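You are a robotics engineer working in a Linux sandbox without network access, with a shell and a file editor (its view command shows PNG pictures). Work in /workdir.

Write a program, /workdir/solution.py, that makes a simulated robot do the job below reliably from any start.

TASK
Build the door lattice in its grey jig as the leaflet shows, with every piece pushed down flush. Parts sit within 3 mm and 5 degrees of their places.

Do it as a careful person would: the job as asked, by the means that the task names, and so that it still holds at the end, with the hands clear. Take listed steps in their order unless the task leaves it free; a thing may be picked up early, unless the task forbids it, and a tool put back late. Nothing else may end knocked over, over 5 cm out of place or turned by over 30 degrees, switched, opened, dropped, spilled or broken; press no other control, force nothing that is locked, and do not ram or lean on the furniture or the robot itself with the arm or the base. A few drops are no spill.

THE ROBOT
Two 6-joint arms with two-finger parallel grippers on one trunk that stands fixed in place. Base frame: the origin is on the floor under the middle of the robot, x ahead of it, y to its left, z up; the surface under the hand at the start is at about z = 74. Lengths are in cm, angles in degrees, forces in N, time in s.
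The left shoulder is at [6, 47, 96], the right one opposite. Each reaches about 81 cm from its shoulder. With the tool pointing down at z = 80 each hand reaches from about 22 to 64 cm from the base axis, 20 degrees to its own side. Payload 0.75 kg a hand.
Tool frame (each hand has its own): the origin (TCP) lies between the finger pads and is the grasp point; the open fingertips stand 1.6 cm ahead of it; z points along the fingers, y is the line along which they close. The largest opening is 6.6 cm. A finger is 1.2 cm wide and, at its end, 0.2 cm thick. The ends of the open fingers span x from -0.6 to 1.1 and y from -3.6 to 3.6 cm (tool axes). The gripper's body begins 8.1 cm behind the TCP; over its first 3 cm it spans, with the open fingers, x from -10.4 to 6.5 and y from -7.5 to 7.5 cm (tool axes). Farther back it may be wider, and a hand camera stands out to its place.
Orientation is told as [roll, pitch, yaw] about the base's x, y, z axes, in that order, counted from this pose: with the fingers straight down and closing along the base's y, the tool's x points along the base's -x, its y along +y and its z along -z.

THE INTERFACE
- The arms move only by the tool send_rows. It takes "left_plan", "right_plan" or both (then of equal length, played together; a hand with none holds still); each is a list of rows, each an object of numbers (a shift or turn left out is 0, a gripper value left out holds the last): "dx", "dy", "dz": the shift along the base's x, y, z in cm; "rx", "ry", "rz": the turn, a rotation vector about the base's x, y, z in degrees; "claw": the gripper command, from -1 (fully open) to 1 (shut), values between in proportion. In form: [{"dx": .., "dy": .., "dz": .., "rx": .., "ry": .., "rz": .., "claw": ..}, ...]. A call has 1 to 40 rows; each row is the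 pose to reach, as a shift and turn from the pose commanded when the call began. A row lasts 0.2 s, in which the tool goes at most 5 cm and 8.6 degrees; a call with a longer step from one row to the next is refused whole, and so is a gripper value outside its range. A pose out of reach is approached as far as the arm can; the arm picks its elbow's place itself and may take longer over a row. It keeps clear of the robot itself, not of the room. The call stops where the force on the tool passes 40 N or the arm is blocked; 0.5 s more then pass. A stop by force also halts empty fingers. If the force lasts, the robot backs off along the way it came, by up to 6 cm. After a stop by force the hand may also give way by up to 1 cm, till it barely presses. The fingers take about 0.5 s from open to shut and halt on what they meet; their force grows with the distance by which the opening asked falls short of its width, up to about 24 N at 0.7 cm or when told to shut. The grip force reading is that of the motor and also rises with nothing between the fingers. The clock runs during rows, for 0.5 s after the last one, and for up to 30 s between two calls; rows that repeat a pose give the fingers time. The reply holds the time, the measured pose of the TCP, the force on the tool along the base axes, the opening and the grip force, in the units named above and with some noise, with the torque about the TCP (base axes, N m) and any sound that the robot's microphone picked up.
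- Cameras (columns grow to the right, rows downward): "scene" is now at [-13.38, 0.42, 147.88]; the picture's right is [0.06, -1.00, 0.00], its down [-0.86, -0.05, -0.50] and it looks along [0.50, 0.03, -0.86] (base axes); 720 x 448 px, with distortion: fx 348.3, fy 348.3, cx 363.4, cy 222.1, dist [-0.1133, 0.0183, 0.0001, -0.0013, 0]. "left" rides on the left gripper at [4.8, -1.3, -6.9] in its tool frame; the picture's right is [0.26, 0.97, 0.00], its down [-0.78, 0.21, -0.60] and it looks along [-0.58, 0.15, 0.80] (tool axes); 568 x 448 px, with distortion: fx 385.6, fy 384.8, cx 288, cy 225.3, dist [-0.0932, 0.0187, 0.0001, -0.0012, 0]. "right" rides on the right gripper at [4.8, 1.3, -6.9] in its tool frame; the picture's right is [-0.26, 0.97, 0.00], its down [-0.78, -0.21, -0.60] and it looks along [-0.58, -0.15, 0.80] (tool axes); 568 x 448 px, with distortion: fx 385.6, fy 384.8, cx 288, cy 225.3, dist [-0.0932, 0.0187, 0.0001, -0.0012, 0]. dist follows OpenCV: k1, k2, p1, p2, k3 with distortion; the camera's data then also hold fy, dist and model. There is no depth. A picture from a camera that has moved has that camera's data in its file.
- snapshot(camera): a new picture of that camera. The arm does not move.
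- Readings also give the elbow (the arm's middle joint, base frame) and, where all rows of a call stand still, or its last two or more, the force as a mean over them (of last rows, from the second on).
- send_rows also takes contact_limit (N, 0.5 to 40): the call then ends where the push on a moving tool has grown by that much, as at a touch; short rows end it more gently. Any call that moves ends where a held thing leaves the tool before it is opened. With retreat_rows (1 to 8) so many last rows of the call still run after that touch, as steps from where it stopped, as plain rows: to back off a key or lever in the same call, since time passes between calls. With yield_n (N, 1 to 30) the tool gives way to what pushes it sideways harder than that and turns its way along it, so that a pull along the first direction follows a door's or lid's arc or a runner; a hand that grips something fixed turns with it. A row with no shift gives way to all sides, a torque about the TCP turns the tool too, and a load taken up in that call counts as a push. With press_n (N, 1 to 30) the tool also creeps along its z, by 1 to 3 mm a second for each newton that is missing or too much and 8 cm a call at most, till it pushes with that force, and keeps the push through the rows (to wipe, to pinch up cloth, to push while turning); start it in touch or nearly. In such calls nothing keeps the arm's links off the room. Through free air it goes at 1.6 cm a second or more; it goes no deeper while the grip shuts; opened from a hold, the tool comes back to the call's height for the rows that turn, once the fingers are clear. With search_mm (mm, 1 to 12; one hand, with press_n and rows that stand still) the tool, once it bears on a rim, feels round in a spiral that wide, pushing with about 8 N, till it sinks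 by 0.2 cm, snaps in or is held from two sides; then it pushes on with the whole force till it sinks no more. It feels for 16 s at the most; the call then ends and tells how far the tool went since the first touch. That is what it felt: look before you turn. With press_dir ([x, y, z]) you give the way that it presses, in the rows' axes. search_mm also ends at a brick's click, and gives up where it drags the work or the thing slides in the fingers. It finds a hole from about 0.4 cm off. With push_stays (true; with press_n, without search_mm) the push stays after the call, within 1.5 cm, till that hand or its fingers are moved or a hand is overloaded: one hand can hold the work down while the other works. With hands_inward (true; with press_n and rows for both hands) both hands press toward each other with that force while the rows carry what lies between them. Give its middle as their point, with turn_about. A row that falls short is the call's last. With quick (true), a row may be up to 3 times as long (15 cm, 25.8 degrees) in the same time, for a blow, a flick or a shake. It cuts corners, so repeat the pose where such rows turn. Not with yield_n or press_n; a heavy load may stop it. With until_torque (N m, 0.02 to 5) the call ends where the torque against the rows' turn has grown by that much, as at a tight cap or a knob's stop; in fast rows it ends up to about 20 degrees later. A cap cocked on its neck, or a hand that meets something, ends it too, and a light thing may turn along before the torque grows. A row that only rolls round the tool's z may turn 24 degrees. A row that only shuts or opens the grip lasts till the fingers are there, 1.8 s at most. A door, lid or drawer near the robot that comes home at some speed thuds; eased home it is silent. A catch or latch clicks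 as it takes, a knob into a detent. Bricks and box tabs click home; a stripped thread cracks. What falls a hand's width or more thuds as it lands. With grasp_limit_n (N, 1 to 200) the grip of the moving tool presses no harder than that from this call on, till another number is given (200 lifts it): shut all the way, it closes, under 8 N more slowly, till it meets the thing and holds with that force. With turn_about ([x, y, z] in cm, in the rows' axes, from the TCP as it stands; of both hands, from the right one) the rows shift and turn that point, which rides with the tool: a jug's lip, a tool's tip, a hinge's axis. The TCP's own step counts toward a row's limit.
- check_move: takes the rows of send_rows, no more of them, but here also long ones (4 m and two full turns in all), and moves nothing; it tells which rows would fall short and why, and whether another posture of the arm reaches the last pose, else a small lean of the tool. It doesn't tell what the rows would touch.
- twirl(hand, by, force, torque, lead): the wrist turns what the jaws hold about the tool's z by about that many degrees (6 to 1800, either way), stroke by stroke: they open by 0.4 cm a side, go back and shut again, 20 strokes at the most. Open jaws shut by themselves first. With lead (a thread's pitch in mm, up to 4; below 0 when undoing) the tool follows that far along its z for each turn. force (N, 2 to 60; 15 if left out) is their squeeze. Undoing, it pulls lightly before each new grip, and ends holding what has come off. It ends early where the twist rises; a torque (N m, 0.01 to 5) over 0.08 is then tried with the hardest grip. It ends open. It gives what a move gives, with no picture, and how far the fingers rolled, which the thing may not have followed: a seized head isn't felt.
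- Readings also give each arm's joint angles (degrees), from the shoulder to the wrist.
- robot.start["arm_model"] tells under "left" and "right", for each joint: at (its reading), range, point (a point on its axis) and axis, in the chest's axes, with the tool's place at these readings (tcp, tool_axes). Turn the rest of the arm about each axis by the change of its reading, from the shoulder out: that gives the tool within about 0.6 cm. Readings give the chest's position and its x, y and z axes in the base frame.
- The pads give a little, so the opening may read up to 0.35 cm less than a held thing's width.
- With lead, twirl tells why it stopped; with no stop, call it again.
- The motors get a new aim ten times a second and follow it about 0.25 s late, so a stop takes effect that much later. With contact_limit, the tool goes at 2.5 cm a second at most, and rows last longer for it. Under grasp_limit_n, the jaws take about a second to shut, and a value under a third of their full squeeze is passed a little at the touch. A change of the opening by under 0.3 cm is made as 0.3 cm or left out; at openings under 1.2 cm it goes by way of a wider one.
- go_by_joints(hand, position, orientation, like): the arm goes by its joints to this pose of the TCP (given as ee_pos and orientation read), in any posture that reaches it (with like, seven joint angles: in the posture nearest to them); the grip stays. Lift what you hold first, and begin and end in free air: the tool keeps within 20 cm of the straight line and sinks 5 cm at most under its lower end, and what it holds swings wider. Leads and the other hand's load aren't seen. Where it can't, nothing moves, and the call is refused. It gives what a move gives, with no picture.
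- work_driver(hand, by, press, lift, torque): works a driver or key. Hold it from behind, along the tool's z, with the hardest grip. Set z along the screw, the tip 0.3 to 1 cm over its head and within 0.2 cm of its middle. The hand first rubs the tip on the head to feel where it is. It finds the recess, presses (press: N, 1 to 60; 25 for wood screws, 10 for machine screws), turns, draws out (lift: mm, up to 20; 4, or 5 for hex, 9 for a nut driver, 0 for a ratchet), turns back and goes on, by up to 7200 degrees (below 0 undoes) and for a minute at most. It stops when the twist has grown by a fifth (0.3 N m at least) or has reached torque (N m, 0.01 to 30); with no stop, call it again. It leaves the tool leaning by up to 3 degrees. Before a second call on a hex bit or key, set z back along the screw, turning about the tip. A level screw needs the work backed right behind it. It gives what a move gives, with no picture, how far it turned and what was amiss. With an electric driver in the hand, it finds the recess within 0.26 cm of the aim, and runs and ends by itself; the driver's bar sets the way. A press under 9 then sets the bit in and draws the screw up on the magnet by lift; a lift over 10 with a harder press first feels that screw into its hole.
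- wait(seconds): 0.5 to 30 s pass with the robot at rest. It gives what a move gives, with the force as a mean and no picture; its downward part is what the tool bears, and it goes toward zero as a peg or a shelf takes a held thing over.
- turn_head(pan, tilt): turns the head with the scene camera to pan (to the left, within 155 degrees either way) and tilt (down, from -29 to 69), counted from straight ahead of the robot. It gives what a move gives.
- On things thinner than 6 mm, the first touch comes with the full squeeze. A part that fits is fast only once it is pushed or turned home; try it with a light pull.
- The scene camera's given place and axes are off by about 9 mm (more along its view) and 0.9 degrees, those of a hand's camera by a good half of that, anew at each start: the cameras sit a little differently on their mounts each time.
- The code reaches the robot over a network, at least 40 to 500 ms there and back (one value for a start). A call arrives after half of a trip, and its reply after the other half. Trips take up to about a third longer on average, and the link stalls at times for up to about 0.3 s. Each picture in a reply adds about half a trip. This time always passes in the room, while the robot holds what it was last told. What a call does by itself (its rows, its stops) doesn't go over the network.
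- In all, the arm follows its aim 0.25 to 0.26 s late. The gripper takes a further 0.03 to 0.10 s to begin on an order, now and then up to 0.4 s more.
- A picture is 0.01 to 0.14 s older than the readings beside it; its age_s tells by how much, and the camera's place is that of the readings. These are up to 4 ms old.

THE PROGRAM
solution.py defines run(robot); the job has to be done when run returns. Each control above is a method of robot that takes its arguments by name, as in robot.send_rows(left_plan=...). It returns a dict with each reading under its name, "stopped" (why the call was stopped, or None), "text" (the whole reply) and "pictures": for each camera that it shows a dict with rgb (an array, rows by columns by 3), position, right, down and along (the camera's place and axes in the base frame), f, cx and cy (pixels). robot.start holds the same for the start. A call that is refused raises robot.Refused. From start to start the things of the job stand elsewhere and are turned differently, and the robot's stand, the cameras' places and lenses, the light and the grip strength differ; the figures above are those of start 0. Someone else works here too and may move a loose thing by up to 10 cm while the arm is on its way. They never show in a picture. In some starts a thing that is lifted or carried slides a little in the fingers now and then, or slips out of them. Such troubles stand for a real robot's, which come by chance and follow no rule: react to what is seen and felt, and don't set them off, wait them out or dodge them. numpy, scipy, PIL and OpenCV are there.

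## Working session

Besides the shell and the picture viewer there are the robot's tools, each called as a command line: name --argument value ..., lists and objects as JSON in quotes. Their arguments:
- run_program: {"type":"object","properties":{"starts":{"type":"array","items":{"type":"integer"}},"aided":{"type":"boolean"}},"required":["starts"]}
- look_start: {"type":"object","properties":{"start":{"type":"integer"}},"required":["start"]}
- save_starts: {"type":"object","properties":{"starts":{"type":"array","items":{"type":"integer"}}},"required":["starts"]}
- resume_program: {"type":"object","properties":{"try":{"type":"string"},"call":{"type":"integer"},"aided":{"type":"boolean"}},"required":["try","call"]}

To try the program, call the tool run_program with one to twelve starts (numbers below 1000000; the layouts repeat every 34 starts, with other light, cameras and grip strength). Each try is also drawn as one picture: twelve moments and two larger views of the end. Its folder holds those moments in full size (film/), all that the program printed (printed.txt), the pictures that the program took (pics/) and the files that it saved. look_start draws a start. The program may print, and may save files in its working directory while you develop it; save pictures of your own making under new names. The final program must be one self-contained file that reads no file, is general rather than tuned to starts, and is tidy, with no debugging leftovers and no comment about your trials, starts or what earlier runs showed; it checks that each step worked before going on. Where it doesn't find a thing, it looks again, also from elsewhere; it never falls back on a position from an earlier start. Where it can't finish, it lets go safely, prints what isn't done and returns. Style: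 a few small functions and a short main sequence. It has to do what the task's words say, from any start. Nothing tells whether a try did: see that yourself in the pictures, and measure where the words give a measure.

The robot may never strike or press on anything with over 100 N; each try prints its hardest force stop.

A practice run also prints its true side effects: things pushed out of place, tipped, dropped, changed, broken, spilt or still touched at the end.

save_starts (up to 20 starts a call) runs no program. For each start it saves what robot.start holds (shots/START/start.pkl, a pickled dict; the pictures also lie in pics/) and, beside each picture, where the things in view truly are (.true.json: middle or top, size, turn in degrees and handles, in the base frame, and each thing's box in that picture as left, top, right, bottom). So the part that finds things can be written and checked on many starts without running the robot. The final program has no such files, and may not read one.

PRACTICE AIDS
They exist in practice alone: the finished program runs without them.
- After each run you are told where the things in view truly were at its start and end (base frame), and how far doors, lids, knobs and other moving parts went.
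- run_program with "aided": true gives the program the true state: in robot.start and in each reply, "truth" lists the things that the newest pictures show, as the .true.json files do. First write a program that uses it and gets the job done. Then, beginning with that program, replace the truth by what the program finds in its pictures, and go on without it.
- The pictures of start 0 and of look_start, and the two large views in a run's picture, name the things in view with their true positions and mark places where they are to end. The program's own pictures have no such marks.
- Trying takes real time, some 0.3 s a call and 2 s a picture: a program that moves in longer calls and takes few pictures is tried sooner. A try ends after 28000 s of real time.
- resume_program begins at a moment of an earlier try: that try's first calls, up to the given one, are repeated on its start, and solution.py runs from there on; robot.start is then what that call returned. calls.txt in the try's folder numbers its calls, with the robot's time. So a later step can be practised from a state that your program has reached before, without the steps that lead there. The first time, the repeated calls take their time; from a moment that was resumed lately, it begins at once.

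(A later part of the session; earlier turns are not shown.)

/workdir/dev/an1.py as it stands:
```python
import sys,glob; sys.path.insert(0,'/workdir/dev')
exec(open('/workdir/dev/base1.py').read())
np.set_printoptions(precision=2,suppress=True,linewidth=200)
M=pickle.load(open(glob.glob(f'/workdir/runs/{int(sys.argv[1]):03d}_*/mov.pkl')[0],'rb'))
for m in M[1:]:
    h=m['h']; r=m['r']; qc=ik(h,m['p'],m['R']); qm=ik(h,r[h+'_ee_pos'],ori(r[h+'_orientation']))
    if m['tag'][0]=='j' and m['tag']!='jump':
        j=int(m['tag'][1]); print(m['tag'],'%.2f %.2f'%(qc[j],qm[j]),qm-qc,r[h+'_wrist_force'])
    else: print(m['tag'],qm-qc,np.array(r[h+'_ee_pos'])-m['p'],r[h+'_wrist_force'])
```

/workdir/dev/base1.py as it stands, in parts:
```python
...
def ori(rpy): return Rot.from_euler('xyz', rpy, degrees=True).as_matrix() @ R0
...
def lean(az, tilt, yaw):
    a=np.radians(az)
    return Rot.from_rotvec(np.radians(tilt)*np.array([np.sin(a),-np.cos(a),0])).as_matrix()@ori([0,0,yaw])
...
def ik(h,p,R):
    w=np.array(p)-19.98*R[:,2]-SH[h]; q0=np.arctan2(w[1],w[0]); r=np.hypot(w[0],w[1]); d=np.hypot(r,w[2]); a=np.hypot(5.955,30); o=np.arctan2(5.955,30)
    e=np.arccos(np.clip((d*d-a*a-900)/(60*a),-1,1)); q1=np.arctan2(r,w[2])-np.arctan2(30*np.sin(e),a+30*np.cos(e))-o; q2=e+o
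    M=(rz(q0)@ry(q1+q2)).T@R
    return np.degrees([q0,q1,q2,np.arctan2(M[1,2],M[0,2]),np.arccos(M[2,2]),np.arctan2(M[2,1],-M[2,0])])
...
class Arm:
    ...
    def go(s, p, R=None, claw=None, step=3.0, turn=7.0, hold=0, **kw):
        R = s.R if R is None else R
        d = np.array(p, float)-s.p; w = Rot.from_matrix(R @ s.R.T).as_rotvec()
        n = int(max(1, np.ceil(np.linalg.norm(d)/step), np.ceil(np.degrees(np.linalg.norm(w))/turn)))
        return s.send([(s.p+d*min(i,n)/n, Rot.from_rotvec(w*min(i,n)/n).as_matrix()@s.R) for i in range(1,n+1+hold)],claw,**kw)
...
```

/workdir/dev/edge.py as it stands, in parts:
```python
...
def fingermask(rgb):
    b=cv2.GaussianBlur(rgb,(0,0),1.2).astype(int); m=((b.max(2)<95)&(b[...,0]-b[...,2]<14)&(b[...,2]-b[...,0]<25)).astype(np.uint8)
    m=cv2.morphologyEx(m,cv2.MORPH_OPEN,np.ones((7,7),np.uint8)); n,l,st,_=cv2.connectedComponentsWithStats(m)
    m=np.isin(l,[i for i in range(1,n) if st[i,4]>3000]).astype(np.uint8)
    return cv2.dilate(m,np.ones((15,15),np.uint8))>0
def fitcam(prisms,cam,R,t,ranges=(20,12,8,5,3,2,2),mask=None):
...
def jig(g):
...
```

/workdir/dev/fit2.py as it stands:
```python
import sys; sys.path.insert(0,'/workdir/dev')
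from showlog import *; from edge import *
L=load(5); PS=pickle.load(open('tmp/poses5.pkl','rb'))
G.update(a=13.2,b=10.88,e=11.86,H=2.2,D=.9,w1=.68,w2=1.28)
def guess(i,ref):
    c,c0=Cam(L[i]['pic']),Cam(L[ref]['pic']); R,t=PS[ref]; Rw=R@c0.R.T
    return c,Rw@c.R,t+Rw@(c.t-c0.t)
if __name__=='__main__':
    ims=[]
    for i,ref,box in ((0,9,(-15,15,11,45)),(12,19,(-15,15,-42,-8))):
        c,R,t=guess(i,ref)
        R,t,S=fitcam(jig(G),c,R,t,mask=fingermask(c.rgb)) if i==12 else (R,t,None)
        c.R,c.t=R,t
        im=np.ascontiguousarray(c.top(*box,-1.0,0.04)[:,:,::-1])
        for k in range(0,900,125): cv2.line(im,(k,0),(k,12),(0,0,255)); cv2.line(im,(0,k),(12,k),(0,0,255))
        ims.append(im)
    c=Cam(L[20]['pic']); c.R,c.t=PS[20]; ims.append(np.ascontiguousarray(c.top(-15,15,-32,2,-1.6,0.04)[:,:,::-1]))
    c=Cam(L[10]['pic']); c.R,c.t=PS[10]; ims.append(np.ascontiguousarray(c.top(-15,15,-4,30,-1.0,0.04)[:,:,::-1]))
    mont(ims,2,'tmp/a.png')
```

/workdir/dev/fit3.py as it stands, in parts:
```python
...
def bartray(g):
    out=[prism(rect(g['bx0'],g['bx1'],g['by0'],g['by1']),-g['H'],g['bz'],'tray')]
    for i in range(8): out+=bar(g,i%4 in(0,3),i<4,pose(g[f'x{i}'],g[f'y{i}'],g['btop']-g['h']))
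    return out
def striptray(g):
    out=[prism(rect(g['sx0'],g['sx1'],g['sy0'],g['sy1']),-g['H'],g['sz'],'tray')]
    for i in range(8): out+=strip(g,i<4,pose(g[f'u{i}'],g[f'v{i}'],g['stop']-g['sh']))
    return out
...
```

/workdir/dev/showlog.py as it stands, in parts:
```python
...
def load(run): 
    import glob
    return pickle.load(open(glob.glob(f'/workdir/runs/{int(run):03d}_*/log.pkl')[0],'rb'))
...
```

```bash
cd /workdir; sed -i 's/for m in M\[1:\]/for m in M[2:]/' dev/an1.py; python3 dev/an1.py 7 | awk 'NR<=96 || NR%2==0 || NR>192' | cut -c1-120
```

```text
j0 40.62 40.45 [-0.17 -0.12  0.69  0.89  0.3  -0.35] [-10.3, -9.3, 0.9]
j0 40.74 40.45 [-0.29  0.06  0.45  0.89  0.37 -0.35] [-11.1, -9.1, -0.3]
j0 40.87 40.44 [-0.42 -0.04  0.57  0.9   0.25 -0.36] [-8.1, -6.8, -0.1]
j0 40.99 40.42 [-0.57  0.02  0.5   0.95 -0.04 -0.5 ] [-4.8, -5.1, -0.6]
j0 41.12 40.46 [-0.66  0.07  0.39  0.93  0.11 -0.46] [-0.9, 0.0, 0.5]
j0 41.24 40.55 [-0.69  0.08  0.39  0.93  0.12 -0.46] [-5.1, -4.1, 0.8]
j0 41.37 40.71 [-0.65  0.08  0.36  0.92  0.14 -0.4 ] [-3.3, -3.3, 1.2]
j0 41.49 40.75 [-0.74  0.13  0.34  1.04  0.13 -0.5 ] [-4.7, -4.0, 0.5]
j0 41.37 40.76 [-0.6   0.16  0.28  1.04  0.15 -0.49] [-4.3, -3.2, 1.0]
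j0 41.24 40.78 [-0.46  0.1   0.39  1.03  0.2  -0.47] [-7.2, -6.1, -0.2]
j0 41.12 40.78 [-0.34  0.16  0.29  1.04  0.24 -0.57] [-4.4, -3.5, 1.2]
j0 40.99 40.77 [-0.22  0.15  0.32  1.06  0.13 -0.68] [-0.8, -0.6, 1.8]
j0 40.87 40.77 [-0.09  0.17  0.29  1.07  0.24 -0.79] [-5.6, -4.8, 0.2]
j0 40.74 40.64 [-0.1   0.13  0.35  1.06  0.21 -0.72] [-5.2, -4.4, -0.4]
j0 40.62 40.43 [-0.19  0.12  0.39  1.06  0.18 -0.73] [-5.1, -3.8, -0.5]
j0 40.49 40.41 [-0.08  0.13  0.38  1.06  0.18 -0.74] [-4.8, -2.4, 0.1]
j0 40.37 40.38 [ 0.02  0.09  0.64  1.   -0.45 -0.76] [5.0, 5.7, 1.6]
j0 40.24 40.26 [ 0.02  0.14  0.53  1.01 -0.38 -0.79] [4.8, 3.0, 2.2]
j0 40.12 40.09 [-0.03  0.16  0.52  0.99 -0.3  -0.76] [1.7, 2.0, 0.5]
j0 39.99 39.91 [-0.08  0.16  0.53  0.99 -0.3  -0.73] [-1.2, -0.4, 0.0]
j0 39.87 39.78 [-0.09  0.16  0.57  1.08 -0.13 -0.79] [-3.8, -2.5, 0.0]
j0 39.74 39.65 [-0.09  0.18  0.52  1.07 -0.1  -0.72] [-4.0, -2.9, -0.7]
j0 39.62 39.49 [-0.13  0.17  0.51  1.08 -0.08 -0.78] [-4.6, -2.6, -1.0]
j0 39.49 39.33 [-0.16  0.18  0.44  1.15  0.28 -0.75] [-5.4, -3.9, -0.6]
j0 39.62 39.34 [-0.28  0.2   0.46  0.94  0.02 -0.58] [-1.8, -1.0, 0.6]
j0 39.74 39.34 [-0.4   0.22  0.43  0.93  0.03 -0.48] [-1.1, 0.1, 0.9]
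j0 39.87 39.37 [-0.49  0.22  0.42  1.    0.34 -0.46] [-7.1, -6.0, -1.9]
j0 39.99 39.38 [-0.61  0.21  0.42  1.01  0.36 -0.56] [-8.1, -7.6, -1.0]
j0 40.12 39.58 [-0.54  0.18  0.44  1.03  0.27 -0.67] [-3.9, -4.4, -0.2]
j0 40.24 39.73 [-0.51  0.19  0.42  0.94  0.07 -0.58] [-0.3, -0.9, 1.5]
j0 40.37 39.74 [-0.62  0.21  0.41  0.94  0.07 -0.58] [-2.4, -2.9, 0.2]
j0 40.49 39.90 [-0.59  0.26  0.29  0.93  0.23 -0.61] [-2.5, -3.9, 0.1]
j1 42.55 42.68 [-0.58  0.13  0.35  0.94 -0.03 -0.51] [-0.2, -0.4, 0.1]
j1 42.67 42.63 [-0.5  -0.04  0.37  0.96 -0.2  -0.54] [2.4, 1.0, 0.8]
j1 42.80 42.85 [-0.47  0.05  0.45  0.88  0.3  -0.48] [-10.6, -8.3, -0.7]
j1 42.92 42.92 [-0.47 -0.    0.32  0.88  0.36 -0.47] [-5.8, -5.1, 0.3]
j1 43.05 43.02 [-0.48 -0.03  0.23  0.91  0.26 -0.59] [-4.4, -4.4, 2.5]
j1 43.17 43.01 [-0.5  -0.16  0.25  0.93  0.04 -0.62] [-2.5, -1.5, 1.9]
j1 43.30 43.39 [-0.48  0.09  0.26  0.97  0.36 -0.62] [-9.2, -7.3, -0.7]
j1 43.42 43.40 [-0.48 -0.02  0.27  0.97  0.34 -0.62] [-3.2, -2.6, 0.9]
j1 43.30 43.42 [-0.48  0.12  0.25  0.97  0.34 -0.61] [-5.8, -5.1, 0.8]
j1 43.17 43.41 [-0.47  0.24  0.25  0.96  0.44 -0.6 ] [-6.4, -4.1, 0.5]
j1 43.05 43.42 [-0.47  0.37  0.25  0.87  0.34 -0.68] [-2.4, -2.2, 0.7]
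j1 42.92 43.47 [-0.49  0.55  0.12  1.    0.12 -0.64] [4.6, 3.3, 0.1]
j1 42.80 43.45 [-0.47  0.65  0.17  0.99  0.19 -0.62] [-0.5, -1.9, -0.6]
j1 42.67 43.38 [-0.46  0.71  0.3   0.98  0.13 -0.61] [0.1, 0.2, -0.4]
j1 42.55 43.41 [-0.45  0.87  0.2   0.96  0.4  -0.59] [2.0, 1.0, -0.2]
j1 42.42 43.37 [-0.46  0.95  0.28  1.   -0.05 -0.62] [2.3, 2.2, -1.9]
j1 42.30 43.36 [-0.45  1.06  0.27  0.99  0.08 -0.61] [4.2, 2.6, -1.4]
j1 42.17 43.32 [-0.46  1.15  0.32  0.99  0.07 -0.61] [3.9, 3.6, -1.4]
j1 42.05 43.36 [-0.43  1.31  0.23  0.99  0.12 -0.58] [2.2, 0.5, -1.6]
j1 41.92 43.27 [-0.43  1.35  0.34  0.98  0.2  -0.57] [0.6, 0.6, -3.0]
j1 41.80 43.24 [-0.4   1.44  0.24  0.89  0.12 -0.51] [8.8, 7.2, -0.8]
j1 41.67 43.14 [-0.42  1.47  0.16  0.92  0.01 -0.54] [8.1, 6.5, -2.4]
j1 41.55 43.05 [-0.38  1.51  0.3   0.89  0.15 -0.49] [3.6, 4.1, -2.9]
j1 41.42 42.93 [-0.39  1.51  0.25  0.93  0.12 -0.61] [7.9, 6.4, -1.5]
j1 41.55 42.73 [-0.38  1.19  0.38  0.96 -0.31 -0.53] [12.3, 9.3, -1.6]
j1 41.67 42.71 [-0.41  1.04  0.51  0.96 -0.43 -0.55] [11.0, 10.2, -0.9]
j1 41.80 42.65 [-0.43  0.85  0.65  0.83 -0.   -0.62] [-1.2, -0.4, -1.6]
j1 41.92 42.65 [-0.42  0.73  0.61  0.83  0.04 -0.61] [0.6, -0.4, -1.4]
j1 42.05 42.63 [-0.38  0.58  0.6   0.94 -0.02 -0.61] [-3.7, -2.9, -0.6]
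j1 42.17 42.62 [-0.37  0.45  0.58  0.94 -0.21 -0.51] [6.3, 4.6, 1.0]
j1 42.30 42.59 [-0.37  0.3   0.65  0.95 -0.34 -0.51] [2.4, 1.6, 1.2]
j1 42.42 42.63 [-0.35  0.2   0.66  0.94 -0.28 -0.49] [-0.2, 0.3, -0.4]
j2 59.97 60.41 [-0.38  0.22  0.44  1.03 -0.06 -0.54] [-3.5, -3.3, -0.7]
j2 60.16 60.63 [-0.41  0.19  0.47  1.03 -0.25 -0.58] [0.9, 1.6, 0.5]
j2 60.35 60.56 [-0.41  0.24  0.21  0.9   0.16 -0.63] [-3.0, -1.9, 0.1]
j2 60.54 60.70 [-0.41  0.19  0.16  0.92 -0.12 -0.64] [3.9, 4.2, 2.8]
j2 60.72 61.08 [-0.39  0.23  0.35  0.9  -0.34 -0.62] [6.7, 5.5, 2.0]
j2 60.91 61.38 [-0.41  0.18  0.47  0.93  0.32 -0.64] [-5.1, -5.5, -0.6]
j2 61.10 61.44 [-0.41  0.15  0.34  0.94  0.18 -0.64] [-0.4, -0.8, 0.9]
j2 61.29 61.52 [-0.37  0.19  0.24  0.85 -0.16 -0.58] [6.5, 3.4, 1.3]
j2 61.10 61.48 [-0.36  0.23  0.38  0.84 -0.05 -0.57] [2.5, 1.6, -0.2]
j2 60.91 61.45 [-0.39  0.25  0.54  0.91  0.37 -0.61] [-5.9, -6.2, -0.7]
j2 60.72 61.50 [-0.37  0.24  0.78  1.02  0.14 -0.54] [-4.9, -4.5, -0.9]
j2 60.54 61.05 [-0.38  0.25  0.51  1.03  0.38 -0.54] [-8.9, -7.2, -1.1]
j2 60.35 61.08 [-0.37  0.21  0.73  1.18  0.01 -0.59] [-5.0, -5.0, -0.4]
j2 60.16 60.82 [-0.36  0.22  0.66  1.06  0.33 -0.53] [-8.9, -7.7, -0.5]
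j2 59.97 60.61 [-0.38  0.27  0.64  1.03 -0.31 -0.55] [3.7, 4.1, 1.0]
j2 59.79 60.53 [-0.37  0.32  0.74  1.01 -0.08 -0.53] [-7.6, -6.4, -1.1]
j2 59.60 60.19 [-0.36  0.29  0.59  1.01  0.29 -0.51] [-7.9, -6.2, -0.8]
j2 59.41 59.86 [-0.35  0.32  0.45  1.02  0.5  -0.6 ] [-8.8, -7.5, -1.6]
j2 59.22 59.99 [-0.35  0.24  0.77  0.98 -0.36 -0.5 ] [3.5, 2.0, 0.0]
j2 59.04 59.82 [-0.39  0.33  0.78  1.08  0.03 -0.66] [-6.9, -5.2, -1.7]
j2 58.85 59.46 [-0.37  0.3   0.61  1.08  0.32 -0.64] [-7.3, -7.2, -1.6]
j2 58.66 58.97 [-0.33  0.34  0.31  0.97  0.65 -0.55] [-9.3, -8.2, -0.5]
j2 58.47 58.98 [-0.36  0.32  0.5   1.06 -0.12 -0.62] [3.2, 1.6, -0.6]
j2 58.29 59.07 [-0.36  0.27  0.79  1.07 -0.27 -0.63] [-1.1, -0.6, 0.0]
j2 58.47 59.06 [-0.36  0.27  0.59  1.07 -0.26 -0.63] [0.8, 0.5, 0.6]
j2 58.66 59.01 [-0.35  0.3   0.35  1.06 -0.14 -0.61] [0.4, -0.6, 0.2]
j2 58.85 59.05 [-0.32  0.3   0.2   0.92  0.01 -0.53] [-0.1, -0.1, -0.4]
j2 59.04 59.11 [-0.38  0.28  0.08  0.92  0.17 -0.58] [0.7, -0.2, 1.0]
j2 59.22 59.32 [-0.36  0.37  0.09  0.91 -0.03 -0.57] [6.6, 5.5, 1.7]
j2 59.41 59.91 [-0.34  0.3   0.5   0.89 -0.36 -0.56] [4.5, 3.9, -0.2]
j2 59.60 60.01 [-0.35  0.25  0.41  0.99 -0.29 -0.6 ] [-0.2, 0.9, 0.0]
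j2 59.79 60.09 [-0.36  0.3   0.3   0.98 -0.31 -0.6 ] [5.3, 4.9, 1.5]
j3 1.42 2.40 [-0.35  0.31  0.26  0.99  0.27 -0.55] [-1.0, -0.1, 0.7]
j3 2.17 2.92 [-0.32  0.29  0.33  0.76  0.06 -0.51] [1.1, 0.5, 1.0]
j3 2.92 3.44 [-0.31  0.28  0.4   0.52 -0.06 -0.49] [-0.8, -0.2, 0.3]
j3 3.67 4.37 [-0.36  0.33  0.33  0.7  -0.07 -0.56] [0.8, 0.9, 0.0]
j3 2.92 3.85 [-0.34  0.28  0.42  0.93 -0.05 -0.56] [0.5, 0.0, 1.1]
j3 2.17 3.34 [-0.36  0.32  0.38  1.17  0.01 -0.59] [-2.1, -2.2, -0.3]
j3 1.42 2.32 [-0.32  0.3   0.37  0.9   0.07 -0.6 ] [-1.8, -2.7, -0.2]
j3 0.67 1.60 [-0.3   0.35  0.28  0.93  0.05 -0.53] [-2.7, -2.8, -0.2]
j3 -0.08 1.19 [-0.36  0.33  0.32  1.27  0.2  -0.64] [-3.1, -1.9, -0.4]
j3 -0.83 0.05 [-0.33  0.38  0.21  0.88  0.25 -0.52] [-4.3, -4.0, -0.8]
j3 -1.58 -0.56 [-0.31  0.37  0.25  1.03  0.27 -0.6 ] [-4.6, -2.8, -0.2]
j3 -2.33 -1.36 [-0.33  0.36  0.25  0.97  0.1  -0.54] [0.9, -0.3, 0.7]
j3 -1.58 -0.84 [-0.33  0.39  0.25  0.74 -0.07 -0.51] [1.3, 1.0, 0.7]
j3 -0.83 0.16 [-0.33  0.4   0.18  0.99  0.28 -0.56] [-1.9, -1.1, -0.6]
j3 -0.08 0.69 [-0.33  0.29  0.4   0.77 -0.09 -0.54] [-0.3, 0.3, 0.0]
j3 0.67 1.49 [-0.31  0.32  0.41  0.82  0.04 -0.5 ] [-2.2, -1.7, -0.3]
j4 70.32 70.12 [-0.32  0.37  0.32  1.01 -0.2  -0.57] [4.5, 3.7, 1.1]
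j4 70.82 70.88 [-0.32  0.42  0.2   0.84  0.06 -0.5 ] [3.1, 2.8, -0.3]
j4 71.32 71.12 [-0.33  0.33  0.36  0.92 -0.2  -0.53] [3.8, 3.5, 1.2]
j4 71.82 71.77 [-0.3   0.37  0.36  0.75 -0.05 -0.54] [1.7, 1.1, 0.6]
j4 71.32 71.35 [-0.34  0.33  0.43  0.99  0.03 -0.56] [1.2, 2.1, 1.2]
j4 70.82 71.02 [-0.37  0.34  0.46  1.13  0.2  -0.65] [-1.8, -1.6, 0.2]
j4 70.32 70.30 [-0.33  0.35  0.36  1.09 -0.02 -0.5 ] [3.5, 3.0, 1.2]
j4 69.82 69.94 [-0.34  0.29  0.28  1.03  0.12 -0.5 ] [1.8, 0.6, -0.2]
j4 69.32 69.74 [-0.34  0.35  0.31  1.04  0.43 -0.5 ] [-4.8, -3.7, -0.5]
j4 68.82 68.84 [-0.33  0.32  0.45  1.01  0.02 -0.5 ] [-4.7, -4.4, -1.2]
j4 68.32 68.12 [-0.36  0.39  0.3   1.09 -0.2  -0.58] [4.3, 3.7, 1.0]
j4 67.82 68.34 [-0.36  0.34  0.23  1.08  0.52 -0.56] [-9.8, -7.9, -0.4]
j4 68.32 68.32 [-0.32  0.41  0.06  0.98  0.   -0.48] [3.9, 1.9, 0.6]
j4 68.82 68.82 [-0.35  0.45  0.02  0.84  0.   -0.56] [1.0, 0.6, 0.9]
j4 69.32 69.70 [-0.33  0.33  0.26  0.85  0.38 -0.53] [-6.6, -5.1, -0.6]
j4 69.82 69.73 [-0.32  0.36  0.2   0.85 -0.09 -0.52] [1.6, 1.7, 0.9]
j5 -3.95 -4.85 [-0.33  0.32  0.32  0.9  -0.17 -0.9 ] [2.2, 0.7, 1.0]
j5 -3.20 -4.26 [-0.34  0.36  0.25  0.92 -0.05 -1.07] [3.8, 3.5, 0.5]
j5 -2.45 -3.34 [-0.32  0.4   0.21  0.89  0.03 -0.89] [-0.8, -1.1, -0.2]
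j5 -1.70 -2.54 [-0.32  0.39  0.24  0.88  0.2  -0.84] [-3.4, -3.1, -0.2]
j5 -2.45 -2.76 [-0.32  0.43  0.17  0.92  0.03 -0.31] [0.6, 0.3, 0.2]
j5 -3.20 -3.46 [-0.32  0.41  0.26  0.92 -0.32 -0.26] [5.8, 4.7, 1.2]
j5 -3.95 -3.99 [-0.35  0.4   0.35  0.95  0.21 -0.04] [-1.8, -1.7, 0.6]
j5 -4.70 -4.80 [-0.36  0.33  0.47  0.97 -0.03 -0.1 ] [-0.5, -0.4, -0.4]
j5 -5.45 -5.41 [-0.31  0.38  0.38  0.86 -0.08  0.03] [4.4, 3.2, 0.7]
j5 -6.20 -6.49 [-0.33  0.44  0.24  1.06  0.33 -0.29] [0.4, -0.1, 0.5]
j5 -6.95 -7.03 [-0.32  0.4   0.34  0.94  0.17 -0.08] [0.3, 0.4, 0.1]
j5 -7.70 -7.83 [-0.33  0.34  0.39  0.94  0.19 -0.14] [-1.3, -0.4, 0.3]
j5 -6.95 -7.80 [-0.33  0.38  0.3   0.84  0.22 -0.85] [0.4, 0.1, 1.1]
j5 -6.20 -7.37 [-0.35  0.39  0.29  0.98  0.24 -1.17] [-3.5, -4.4, 0.0]
j5 -5.45 -6.41 [-0.35  0.45  0.24  1.08  0.13 -0.96] [-1.1, -1.4, -0.3]
j5 -4.70 -5.54 [-0.34  0.44  0.2   0.88 -0.06 -0.85] [6.5, 5.2, -0.3]
wait [-0.33  0.39  0.36  0.88 -0.17 -0.84] [-0.1  -0.13 -0.57] [4.8, 4.6, 1.2]
wait [-0.32  0.35  0.48  0.88 -0.24 -0.83] [-0.12 -0.14 -0.59] [4.1, 3.2, 0.4]
wait [-0.35  0.43  0.37  0.86 -0.12 -0.76] [-0.1  -0.17 -0.62] [3.4, 2.4, 1.2]
wait [-0.34  0.39  0.44  0.86 -0.15 -0.74] [-0.12 -0.17 -0.62] [2.8, 2.1, 0.4]
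wait [-0.29  0.37  0.49  0.75 -0.2  -0.66] [-0.13 -0.17 -0.63] [2.6, 1.8, 0.2]
jump [-0.47  0.5   0.19  0.99 -0.05 -1.06] [-0.01 -0.2  -0.59] [6.7, 5.4, 1.0]
dither [-0.34  0.57  0.17  0.95  0.19 -0.91] [-0.15 -0.17 -0.66] [0.2, -0.7, -0.3]
jump [-0.63 -0.19  0.66  1.28 -0.11 -0.98] [-0.06 -0.31 -0.18] [-6.6, -6.5, 0.0]
dither [-0.29  0.25  0.7   0.8  -0.12 -0.59] [-0.24 -0.24 -0.62] [0.4, -0.6, 0.1]
jump [-0.04  1.41  0.87  1.04  0.06 -0.89] [-0.66 -0.17 -1.86] [-0.3, -0.3, -5.0]
dither [-0.31  0.75  0.47  0.98  0.11 -0.54] [-0.28 -0.22 -1.01] [2.3, 2.9, -0.7]
jump [-0.39  1.74 -0.3   0.9   0.64 -0.29] [-0.12 -0.24 -1.6 ] [5.0, 4.9, -3.2]
dither [-0.32  1.23  0.06  1.16  0.31 -0.9 ] [-0.22 -0.12 -1.28] [-0.9, 0.3, -1.7]
```

```bash
cd /workdir; cat > dev/an2.py <<'EOF'
import sys; sys.path.insert(0,'/workdir/dev')
from fit3 import *
np.set_printoptions(precision=2,suppress=True,linewidth=200)
g,PS=pickle.load(open('tmp/fit3.pkl','rb')); g['h']=g['sh']=1.6; g['H']=2.1
M=jig(g)+bartray(g)+striptray(g)
c0=Cam(L[19]['pic']); R,t=PS[19]; Rw=R@c0.R.T; tw=t-Rw@c0.t
LL=load(7); first=None
tip=np.array([-0.3,1.2,9.9])  # roughly fingertip in camera axes
A=Rot.from_euler('z',-40.5,degrees=True).as_matrix()
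for k,e in enumerate(LL):
    c=Cam(e['pic']); R,t,S=fitcam(M,c,Rw@c.R,Rw@c.t+tw,(20,12,8,5,3,2,2) if k==0 else (8,4,2,2),fingermask(c.rgb))
    tip=c.R.T@(np.array(e['r']['right_ee_pos'])-c.t) if k==0 else tip
    if k==0: Rw=R@c.R.T; tw=t-Rw@c.t; p0=c.t+c.R@tip; pc=e['p']
    true=Rw.T@(t+R@tip-tw); read=c.t+c.R@tip
    print(e['tag'],'cmd',A@(e['p']-pc),'read',A@(read-p0),'true-read',A@(true-read),A@Rot.from_matrix(Rw.T@R@c.R.T).as_rotvec(degrees=True),e['r']['right_wrist_force'],round(np.mean((np.abs(S['res'])<.6)&(S['w']>0)),2))
EOF
python3 dev/an2.py; python3 - <<'EOF'
import pickle,numpy as np
from scipy.spatial.transform import Rotation as Rot
np.set_printoptions(precision=2,suppress=True,linewidth=200)
M=pickle.load(open('/workdir/runs/007_start0/mov.pkl','rb'));A=Rot.from_euler('z',-40.5,degrees=True).as_matrix()
for m in M[2:34]: r=m['r']; print(A@(m['p']-M[1]['p']),A@(r['right_ee_pos']-M[1]['p']),r['right_joint angles'],A@r['right_wrist_force'],A@r['right_torque'],r['clock'])
EOF
```

```text
j0 cmd [0. 0. 0.] read [0. 0. 0.] true-read [ 0. -0.  0.] [0. 0. 0.] [-4.8, -5.1, -0.6] 0.96
j0 cmd [-0.01  0.49  0.  ] read [ 0.03  0.35 -0.03] true-read [-0.02 -0.01 -0.  ] [-0.    0.02 -0.  ] [-4.7, -4.0, 0.5] 0.96
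j0 cmd [0. 0. 0.] read [ 0.01  0.36 -0.05] true-read [0.01 0.   0.  ] [0.01 0.02 0.01] [-0.8, -0.6, 1.8] 0.96
j0 cmd [ 0.  -0.5  0. ] read [-0.    0.   -0.06] true-read [ 0.01 -0.01  0.02] [ 0.01 -0.03  0.  ] [-4.8, -2.4, 0.1] 0.96
j0 cmd [ 0.   -0.99  0.  ] read [ 0.05 -0.53 -0.17] true-read [0.   0.01 0.04] [-0.01 -0.05  0.01] [-1.2, -0.4, 0.0] 0.94
j0 cmd [-0.   -1.49  0.  ] read [-0.04 -1.09 -0.18] true-read [-0.    0.02  0.07] [-0.   -0.08 -0.  ] [-5.4, -3.9, -0.6] 0.93
j0 cmd [ 0.   -0.99  0.  ] read [-0.09 -1.04 -0.17] true-read [-0.02  0.02  0.07] [ 0.   -0.09 -0.01] [-8.1, -7.6, -1.0] 0.92
j0 cmd [ 0.  -0.5  0. ] read [-0.02 -0.54 -0.15] true-read [-0.01  0.01  0.03] [ 0.01 -0.05  0.01] [-2.5, -3.9, 0.1] 0.93
j1 cmd [-0.07 -0.5  -0.49] read [-0.12 -0.46 -0.37] true-read [0.02 0.01 0.04] [ 0.01 -0.04 -0.  ] [-5.8, -5.1, 0.3] 0.93
j1 cmd [-0.14 -0.49 -0.99] read [-0.13 -0.45 -0.83] true-read [-0.01 -0.    0.04] [ 0.02 -0.05 -0.03] [-3.2, -2.6, 0.9] 0.94
j1 cmd [-0.07 -0.5  -0.49] read [-0.03 -0.41 -0.82] true-read [ 0.01 -0.03  0.04] [ 0.02 -0.06 -0.03] [4.6, 3.3, 0.1] 0.95
j1 cmd [ 0.  -0.5  0. ] read [-0.02 -0.39 -0.8 ] true-read [ 0.02 -0.03  0.05] [ 0.03 -0.06 -0.03] [2.3, 2.2, -1.9] 0.95
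j1 cmd [ 0.07 -0.5   0.5 ] read [-0.09 -0.4  -0.71] true-read [ 0.   -0.    0.03] [ 0.04 -0.04 -0.01] [0.6, 0.6, -3.0] 0.94
j1 cmd [ 0.13 -0.5   0.99] read [ 0.07 -0.36 -0.23] true-read [ 0.01 -0.01  0.03] [ 0.01 -0.03  0.  ] [7.9, 6.4, -1.5] 0.95
j1 cmd [ 0.07 -0.5   0.5 ] read [-0.09 -0.4  -0.26] true-read [0.01 0.   0.02] [ 0.01 -0.03 -0.01] [0.6, -0.4, -1.4] 0.94
j1 cmd [ 0.  -0.5  0. ] read [-0.01 -0.34 -0.28] true-read [0.   0.   0.03] [-0.01 -0.03 -0.02] [-0.2, 0.3, -0.4] 0.95
j2 cmd [-0.34 -0.49 -0.42] read [-0.17 -0.38 -0.38] true-read [0.01 0.   0.02] [ 0.01 -0.02 -0.  ] [3.9, 4.2, 2.8] 0.94
j2 cmd [-0.69 -0.49 -0.83] read [-0.56 -0.35 -0.88] true-read [ 0.02 -0.03  0.05] [ 0.03 -0.05 -0.05] [6.5, 3.4, 1.3] 0.93
j2 cmd [-0.34 -0.49 -0.42] read [-0.5  -0.29 -0.67] true-read [ 0.02 -0.02  0.05] [ 0.03 -0.04 -0.03] [-8.9, -7.2, -1.1] 0.93
j2 cmd [ 0.  -0.5  0. ] read [-0.13 -0.29 -0.42] true-read [ 0.   -0.02  0.03] [ 0.01 -0.04 -0.01] [-7.6, -6.4, -1.1] 0.95
j2 cmd [ 0.34 -0.5   0.42] read [ 0.16 -0.29 -0.07] true-read [-0.    0.    0.04] [-0.01 -0.05  0.01] [-6.9, -5.2, -1.7] 0.96
j2 cmd [ 0.68 -0.5   0.85] read [ 0.62 -0.29  0.44] true-read [-0.02  0.01  0.02] [-0.   -0.03  0.04] [-1.1, -0.6, 0.0] 0.97
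j2 cmd [ 0.34 -0.5   0.42] read [ 0.44 -0.32  0.37] true-read [-0.01  0.01  0.02] [-0.02 -0.02  0.05] [0.7, -0.2, 1.0] 0.96
j2 cmd [ 0.  -0.5  0. ] read [ 0.17 -0.29 -0.15] true-read [-0.   -0.02  0.02] [-0.01 -0.03  0.  ] [5.3, 4.9, 1.5] 0.96
j3 cmd [ 0.01 -0.    0.01] read [ 0.04  0.14 -0.18] true-read [-0.   -0.03  0.04] [-0.   -0.06 -0.01] [1.1, 0.5, 1.0] 0.96
j3 cmd [0.01 0.49 0.04] read [ 0.07  0.58 -0.17] true-read [ 0.03 -0.04  0.04] [ 0.01 -0.1   0.01] [0.8, 0.9, 0.0] 0.97
j3 cmd [ 0.01 -0.    0.01] read [ 0.05  0.24 -0.21] true-read [-0.   -0.02  0.04] [ 0.01 -0.07 -0.  ] [-2.1, -2.2, -0.3] 0.97
j3 cmd [ 0.  -0.5  0. ] read [ 0.04 -0.29 -0.23] true-read [-0.01 -0.01  0.03] [ 0.01 -0.02 -0.  ] [-2.7, -2.8, -0.2] 0.95
j3 cmd [ 0.   -0.99  0.  ] read [-0.01 -0.82 -0.23] true-read [-0.03  0.02  0.01] [ 0.02  0.03 -0.  ] [-4.3, -4.0, -0.8] 0.93
j3 cmd [ 0.01 -1.48  0.01] read [ 0.05 -1.28 -0.21] true-read [-0.05  0.04  0.01] [ 0.    0.06 -0.01] [0.9, -0.3, 0.7] 0.93
j3 cmd [ 0.   -0.99  0.  ] read [-0.02 -0.78 -0.26] true-read [-0.01  0.02  0.04] [0.02 0.02 0.  ] [-1.9, -1.1, -0.6] 0.93
j3 cmd [ 0.  -0.5  0. ] read [-0.01 -0.27 -0.26] true-read [ 0.01 -0.01  0.04] [-0.   -0.03 -0.01] [-2.2, -1.7, -0.3] 0.95
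j4 cmd [-0.34 -0.49 -0.05] read [-0.32 -0.33 -0.29] true-read [0.04 0.02 0.05] [ 0.04 -0.03  0.01] [3.1, 2.8, -0.3] 0.93
j4 cmd [-0.69 -0.49 -0.08] read [-0.65 -0.3  -0.36] true-read [0.02 0.01 0.05] [ 0.07 -0.04  0.01] [1.7, 1.1, 0.6] 0.92
j4 cmd [-0.34 -0.49 -0.05] read [-0.46 -0.24 -0.32] true-read [0.04 0.   0.04] [ 0.06 -0.04  0.01] [-1.8, -1.6, 0.2] 0.93
j4 cmd [ 0.  -0.5  0. ] read [ 0.16 -0.27 -0.24] true-read [-0.03 -0.01  0.04] [-0.01 -0.04  0.  ] [1.8, 0.6, -0.2] 0.95
j4 cmd [ 0.35 -0.5   0.05] read [ 0.32 -0.28 -0.21] true-read [-0.02 -0.01  0.01] [-0.03 -0.03  0.  ] [-4.7, -4.4, -1.2] 0.96
j4 cmd [ 0.69 -0.5   0.11] read [ 0.58 -0.28 -0.1 ] true-read [-0.01 -0.02  0.  ] [-0.05 -0.03 -0.01] [-9.8, -7.9, -0.4] 0.97
j4 cmd [ 0.35 -0.5   0.05] read [ 0.49 -0.35 -0.13] true-read [-0.02 -0.01  0.02] [-0.03 -0.02  0.  ] [1.0, 0.6, 0.9] 0.97
j4 cmd [ 0.  -0.5  0. ] read [ 0.15 -0.31 -0.17] true-read [-0.01 -0.01  0.01] [ 0.   -0.03  0.03] [1.6, 1.7, 0.9] 0.95
j5 cmd [ 0.  -0.5  0. ] read [ 0.11 -0.32 -0.21] true-read [-0.01  0.02  0.01] [-0.   -0.01 -0.  ] [3.8, 3.5, 0.5] 0.95
j5 cmd [ 0.  -0.5  0. ] read [-0.02 -0.28 -0.26] true-read [ 0.01 -0.    0.05] [ 0.   -0.02  0.  ] [-3.4, -3.1, -0.2] 0.93
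j5 cmd [ 0.  -0.5  0. ] read [ 0.15 -0.29 -0.27] true-read [-0.   -0.01  0.04] [-0.02 -0.03 -0.  ] [5.8, 4.7, 1.2] 0.94
j5 cmd [ 0.  -0.5  0. ] read [-0.02 -0.32 -0.28] true-read [0.02 0.01 0.02] [ 0.01 -0.01 -0.01] [-0.5, -0.4, -0.4] 0.94
j5 cmd [ 0.  -0.5  0. ] read [-0.07 -0.26 -0.3 ] true-read [ 0.01 -0.01  0.04] [ 0.02 -0.04  0.01] [0.4, -0.1, 0.5] 0.94
j5 cmd [ 0.  -0.5  0. ] read [-0.04 -0.29 -0.29] true-read [ 0.   -0.03  0.03] [ 0.03 -0.03 -0.  ] [-1.3, -0.4, 0.3] 0.95
j5 cmd [ 0.  -0.5  0. ] read [-0.03 -0.31 -0.28] true-read [ 0.01 -0.02  0.02] [ 0.02 -0.03  0.01] [-3.5, -4.4, 0.0] 0.95
j5 cmd [ 0.  -0.5  0. ] read [ 0.11 -0.34 -0.26] true-read [-0.02 -0.    0.02] [ 0.01 -0.02 -0.  ] [6.5, 5.2, -0.3] 0.95
dither cmd [-0.13 -0.26 -0.3 ] read [-0.14 -0.05 -0.69] true-read [-0.   -0.04  0.02] [-0.   -0.03 -0.06] [0.2, -0.7, -0.3] 0.96
dither cmd [-0.88 -0.63 -1.53] read [-0.97 -0.45 -1.88] true-read [ 0.02 -0.01  0.04] [ 0.09  0.06 -0.1 ] [0.4, -0.6, 0.1] 0.92
dither cmd [-0.54 -1.43  1.02] read [-0.66 -1.19  0.28] true-read [-0.02  0.11  0.04] [0.1  0.11 0.06] [2.3, 2.9, -0.7] 0.92
dither cmd [0.3  2.28 3.49] read [0.28 2.53 2.48] true-read [-0.05  0.09 -0.14] [-0.07  0.13  0.12] [-0.9, 0.3, -1.7] 0.96
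[-0.    0.12  0.  ] [-0.4   0.25 -0.28] [40.5, 42.3, 0.0, 60.5, 1.6, 70.1, -5.1] [-13.87  -0.38   0.9 ] [-0.04 -0.1  -0.1 ] 6.4
[-0.    0.25  0.  ] [-0.34  0.25 -0.32] [40.4, 42.4, 0.0, 60.3, 1.6, 70.2, -5.1] [-14.35   0.29  -0.3 ] [-0.06 -0.08  0.01] 7.5
[-0.    0.37  0.  ] [-0.34  0.25 -0.28] [40.4, 42.5, 0.0, 60.3, 1.6, 70.2, -5.1] [-10.58   0.09  -0.1 ] [-0.03  0.04  0.04] 8.6
[-0.   0.5  0. ] [-0.22  0.24 -0.29] [40.5, 42.5, 0.0, 60.2, 1.6, 69.8, -5.2] [-6.96 -0.76 -0.6 ] [-0.02 -0.04 -0.08] 9.6
[-0.01  0.62  0.  ] [-0.23  0.27 -0.29] [40.5, 42.5, 0.0, 60.2, 1.6, 69.9, -5.2] [-0.68  0.58  0.5 ] [-0.05  0.1  -0.05] 11.2
[-0.01  0.74  0.  ] [-0.23  0.37 -0.29] [40.6, 42.5, 0.0, 60.2, 1.6, 69.9, -5.2] [-6.54  0.19  0.8 ] [-0.05 -0.04 -0.01] 12.2
[-0.01  0.87  0.  ] [-0.23  0.52 -0.28] [40.7, 42.5, 0.0, 60.2, 1.7, 69.9, -5.2] [-4.65 -0.37  1.2 ] [-0.06  0.02 -0.04] 13.4
[-0.01  0.99  0.  ] [-0.22  0.59 -0.31] [40.8, 42.5, 0.0, 60.2, 1.7, 69.9, -5.2] [-6.17  0.01  0.5 ] [-0.05 -0.05  0.03] 14.5
[-0.01  0.87  0.  ] [-0.2   0.61 -0.31] [40.8, 42.5, 0.0, 60.2, 1.7, 69.9, -5.2] [-5.35  0.36  1.  ] [-0.07 -0.05 -0.03] 16.0
[-0.01  0.74  0.  ] [-0.26  0.62 -0.32] [40.8, 42.5, 0.0, 60.1, 1.7, 70.1, -5.2] [-9.44  0.04 -0.2 ] [-0.04 -0.08 -0.11] 17.1
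[-0.01  0.62  0.  ] [-0.24  0.63 -0.32] [40.8, 42.6, 0.0, 60.1, 1.7, 70.1, -5.3] [-5.62  0.2   1.2 ] [-0.    0.09 -0.08] 18.2
[-0.   0.5  0. ] [-0.21  0.63 -0.32] [40.8, 42.6, 0.0, 60.1, 1.7, 70.0, -5.4] [-1.    0.06  1.8 ] [-0.07  0.11 -0.06] 19.2
[-0.    0.37  0.  ] [-0.24  0.63 -0.33] [40.8, 42.6, 0.0, 60.1, 1.7, 70.0, -5.5] [-7.38 -0.01  0.2 ] [-0.06 -0.08  0.06] 20.9
[-0.    0.25  0.  ] [-0.25  0.49 -0.33] [40.6, 42.6, 0.0, 60.1, 1.7, 70.1, -5.5] [-6.81  0.03 -0.4 ] [-0.07 -0.1   0.02] 21.9
[-0.    0.12  0.  ] [-0.26  0.28 -0.34] [40.4, 42.6, 0.0, 60.1, 1.8, 70.1, -5.5] [-6.35  0.42 -0.5 ] [-0.03 -0.12 -0.06] 23.0
[-0.  0.  0.] [-0.26  0.27 -0.34] [40.4, 42.6, 0.0, 60.1, 1.8, 70.1, -5.5] [-5.21  1.29  0.1 ] [-0.08 -0.05 -0.06] 24.1
[ 0.   -0.12  0.  ] [-0.15  0.22 -0.42] [40.4, 42.6, 0.0, 60.3, 1.6, 69.6, -5.5] [7.5  1.09 1.6 ] [0.06 0.1  0.09] 25.9
[ 0.   -0.25  0.  ] [-0.13  0.1  -0.41] [40.3, 42.6, 0.0, 60.3, 1.6, 69.5, -5.5] [ 5.6  -0.84  2.2 ] [0.03 0.14 0.03] 26.9
[ 0.   -0.37  0.  ] [-0.16 -0.08 -0.43] [40.1, 42.6, 0.0, 60.3, 1.6, 69.5, -5.5] [2.59 0.42 0.5 ] [-0.06 -0.05  0.01] 28.1
[-0.  -0.5  0. ] [-0.16 -0.25 -0.43] [39.9, 42.6, 0.0, 60.3, 1.7, 69.6, -5.5] [-1.17  0.48  0.  ] [-0.05 -0.1   0.  ] 29.2
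[-0.   -0.62  0.  ] [-0.23 -0.35 -0.46] [39.8, 42.6, 0.0, 60.3, 1.7, 69.8, -5.5] [-4.51  0.57  0.  ] [-0.   -0.06  0.11] 30.8
[-0.   -0.74  0.  ] [-0.22 -0.48 -0.45] [39.6, 42.6, 0.0, 60.3, 1.7, 69.8, -5.5] [-4.93  0.39 -0.7 ] [-0.07 -0.05  0.02] 31.9
[-0.   -0.87  0.  ] [-0.23 -0.63 -0.44] [39.5, 42.6, 0.0, 60.3, 1.8, 69.8, -5.5] [-5.19  1.01 -1.  ] [-0.05 -0.06 -0.09] 32.9
[-0.   -0.99  0.  ] [-0.32 -0.76 -0.43] [39.3, 42.6, 0.0, 60.3, 1.8, 70.1, -5.5] [-6.64  0.54 -0.6 ] [-0.01  0.07  0.09] 34.0
[-0.   -0.87  0.  ] [-0.25 -0.83 -0.45] [39.3, 42.6, 0.0, 60.3, 1.6, 69.9, -5.4] [-2.02  0.41  0.6 ] [0.03 0.12 0.1 ] 35.6
[-0.   -0.74  0.  ] [-0.24 -0.83 -0.45] [39.3, 42.6, 0.0, 60.2, 1.6, 69.9, -5.2] [-0.77  0.79  0.9 ] [0.06 0.11 0.07] 36.7
[-0.   -0.62  0.  ] [-0.34 -0.77 -0.46] [39.3, 42.6, 0.0, 60.2, 1.7, 70.2, -5.3] [-9.3   0.05 -1.9 ] [-0.03 -0.1  -0.04] 37.8
[-0.  -0.5  0. ] [-0.34 -0.76 -0.45] [39.4, 42.6, 0.0, 60.2, 1.7, 70.2, -5.3] [-11.1   -0.52  -1.  ] [-0.03 -0.09 -0.09] 38.8
[ 0.   -0.37  0.  ] [-0.32 -0.56 -0.43] [39.6, 42.7, 0.0, 60.1, 1.7, 70.2, -5.3] [-5.82 -0.81 -0.2 ] [ 0.02  0.09 -0.01] 40.4
[ 0.   -0.25  0.  ] [-0.24 -0.44 -0.42] [39.7, 42.7, 0.0, 60.1, 1.6, 70.0, -5.3] [-0.81 -0.49  1.5 ] [0.05 0.1  0.03] 41.5
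[ 0.   -0.12  0.  ] [-0.24 -0.43 -0.43] [39.7, 42.7, 0.0, 60.1, 1.6, 70.0, -5.3] [-3.71 -0.65  0.2 ] [0.01 0.06 0.03] 42.5
[-0.  0.  0.] [-0.25 -0.27 -0.42] [39.9, 42.7, 0.0, 60.1, 1.6, 70.0, -5.3] [-4.43 -1.34  0.1 ] [ 0.01 -0.08  0.07] 43.6
```

```bash
cd /workdir; cat dev/base1.py > solution.py; cat >> solution.py <<'EOF'
def main(robot):
    L, R = Arm(robot,'left'), Arm(robot,'right')
    L.go([35,35,100], ori([0,0,0]))
    R.go([49,-10,88], lean(45,8,45), hold=2); R.verbose=False
    p0=R.p.copy(); u=np.array([.76,.65,0]); v=np.array([-.65,.76,0]); z=np.array([0,0,1.])
    for k in range(12): R.go(p0,tag='null')
    for k in range(6): R.go(p0,tag='null8',hold=7)
    for k in range(20): R.go(p0+u*.03*k,tag='rad')
    for k in range(5):
        R.go(p0-1.5*u-1.5*v+2*z,tag='away')
        R.go(p0,step=.2,tag='slow')
    for k in range(5):
        R.go(p0-1.5*u-1.5*v+2*z,tag='away')
        R.go(p0,step=3,tag='fast')
    for k in range(4):
        R.go(p0+2*z,tag='away')
        R.go(p0,step=.1,tag='slowz')
    for k in range(20): R.go(p0-z*.05*k,tag='down')
EOF
cat > dev/an3.py <<'EOF'
import sys,glob; sys.path.insert(0,'/workdir/dev')
exec(open('/workdir/dev/base1.py').read())
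np.set_printoptions(precision=2,suppress=True,linewidth=200)
M=pickle.load(open(sorted(glob.glob(f'/workdir/runs/*/mov.pkl'))[-1],'rb'));A=Rot.from_euler('z',-40.5,degrees=True).as_matrix()
for m in M[2:]:
    h=m['h']; r=m['r']; qc=ik(h,m['p'],m['R']); qm=np.delete(r[h+'_joint angles'],2)
    if m['tag']!='away': print(m['tag'],A@(m['p']-M[1]['p']),A@(r['right_ee_pos']-M[1]['p']),np.round(qm-qc,1),np.round(A@r['right_wrist_force']),r['clock'])
EOF
```

```text
(no output)
```

run_program --starts '[0]'

```text
start 0: the program ran to its end; ended at 135 s after 88 calls; force stops 0; side effects: none; picture: runs/008_start0/film.png
truly, at the start (base frame, cm): 
truly, at the end (base frame, cm): 
left  cmd [ 35.  35. 100.] got [34.96, 34.94, 100.32] [-0.6, 0.4, 0.2] F [6.8, -4.1, 2.5] q [22.1, -7.4, 0.0, 109.3, 0.8, 78.2, 22.1] w 6.6 0.2 
right  cmd [ 49. -10.  88.] got [48.47, -10.11, 87.66] [0.9, -7.1, 45.0] F [-10.8, -9.0, -0.3] q [40.5, 42.2, 0.0, 60.7, 1.6, 70.1, -5.1] w 6.6 0.1
```

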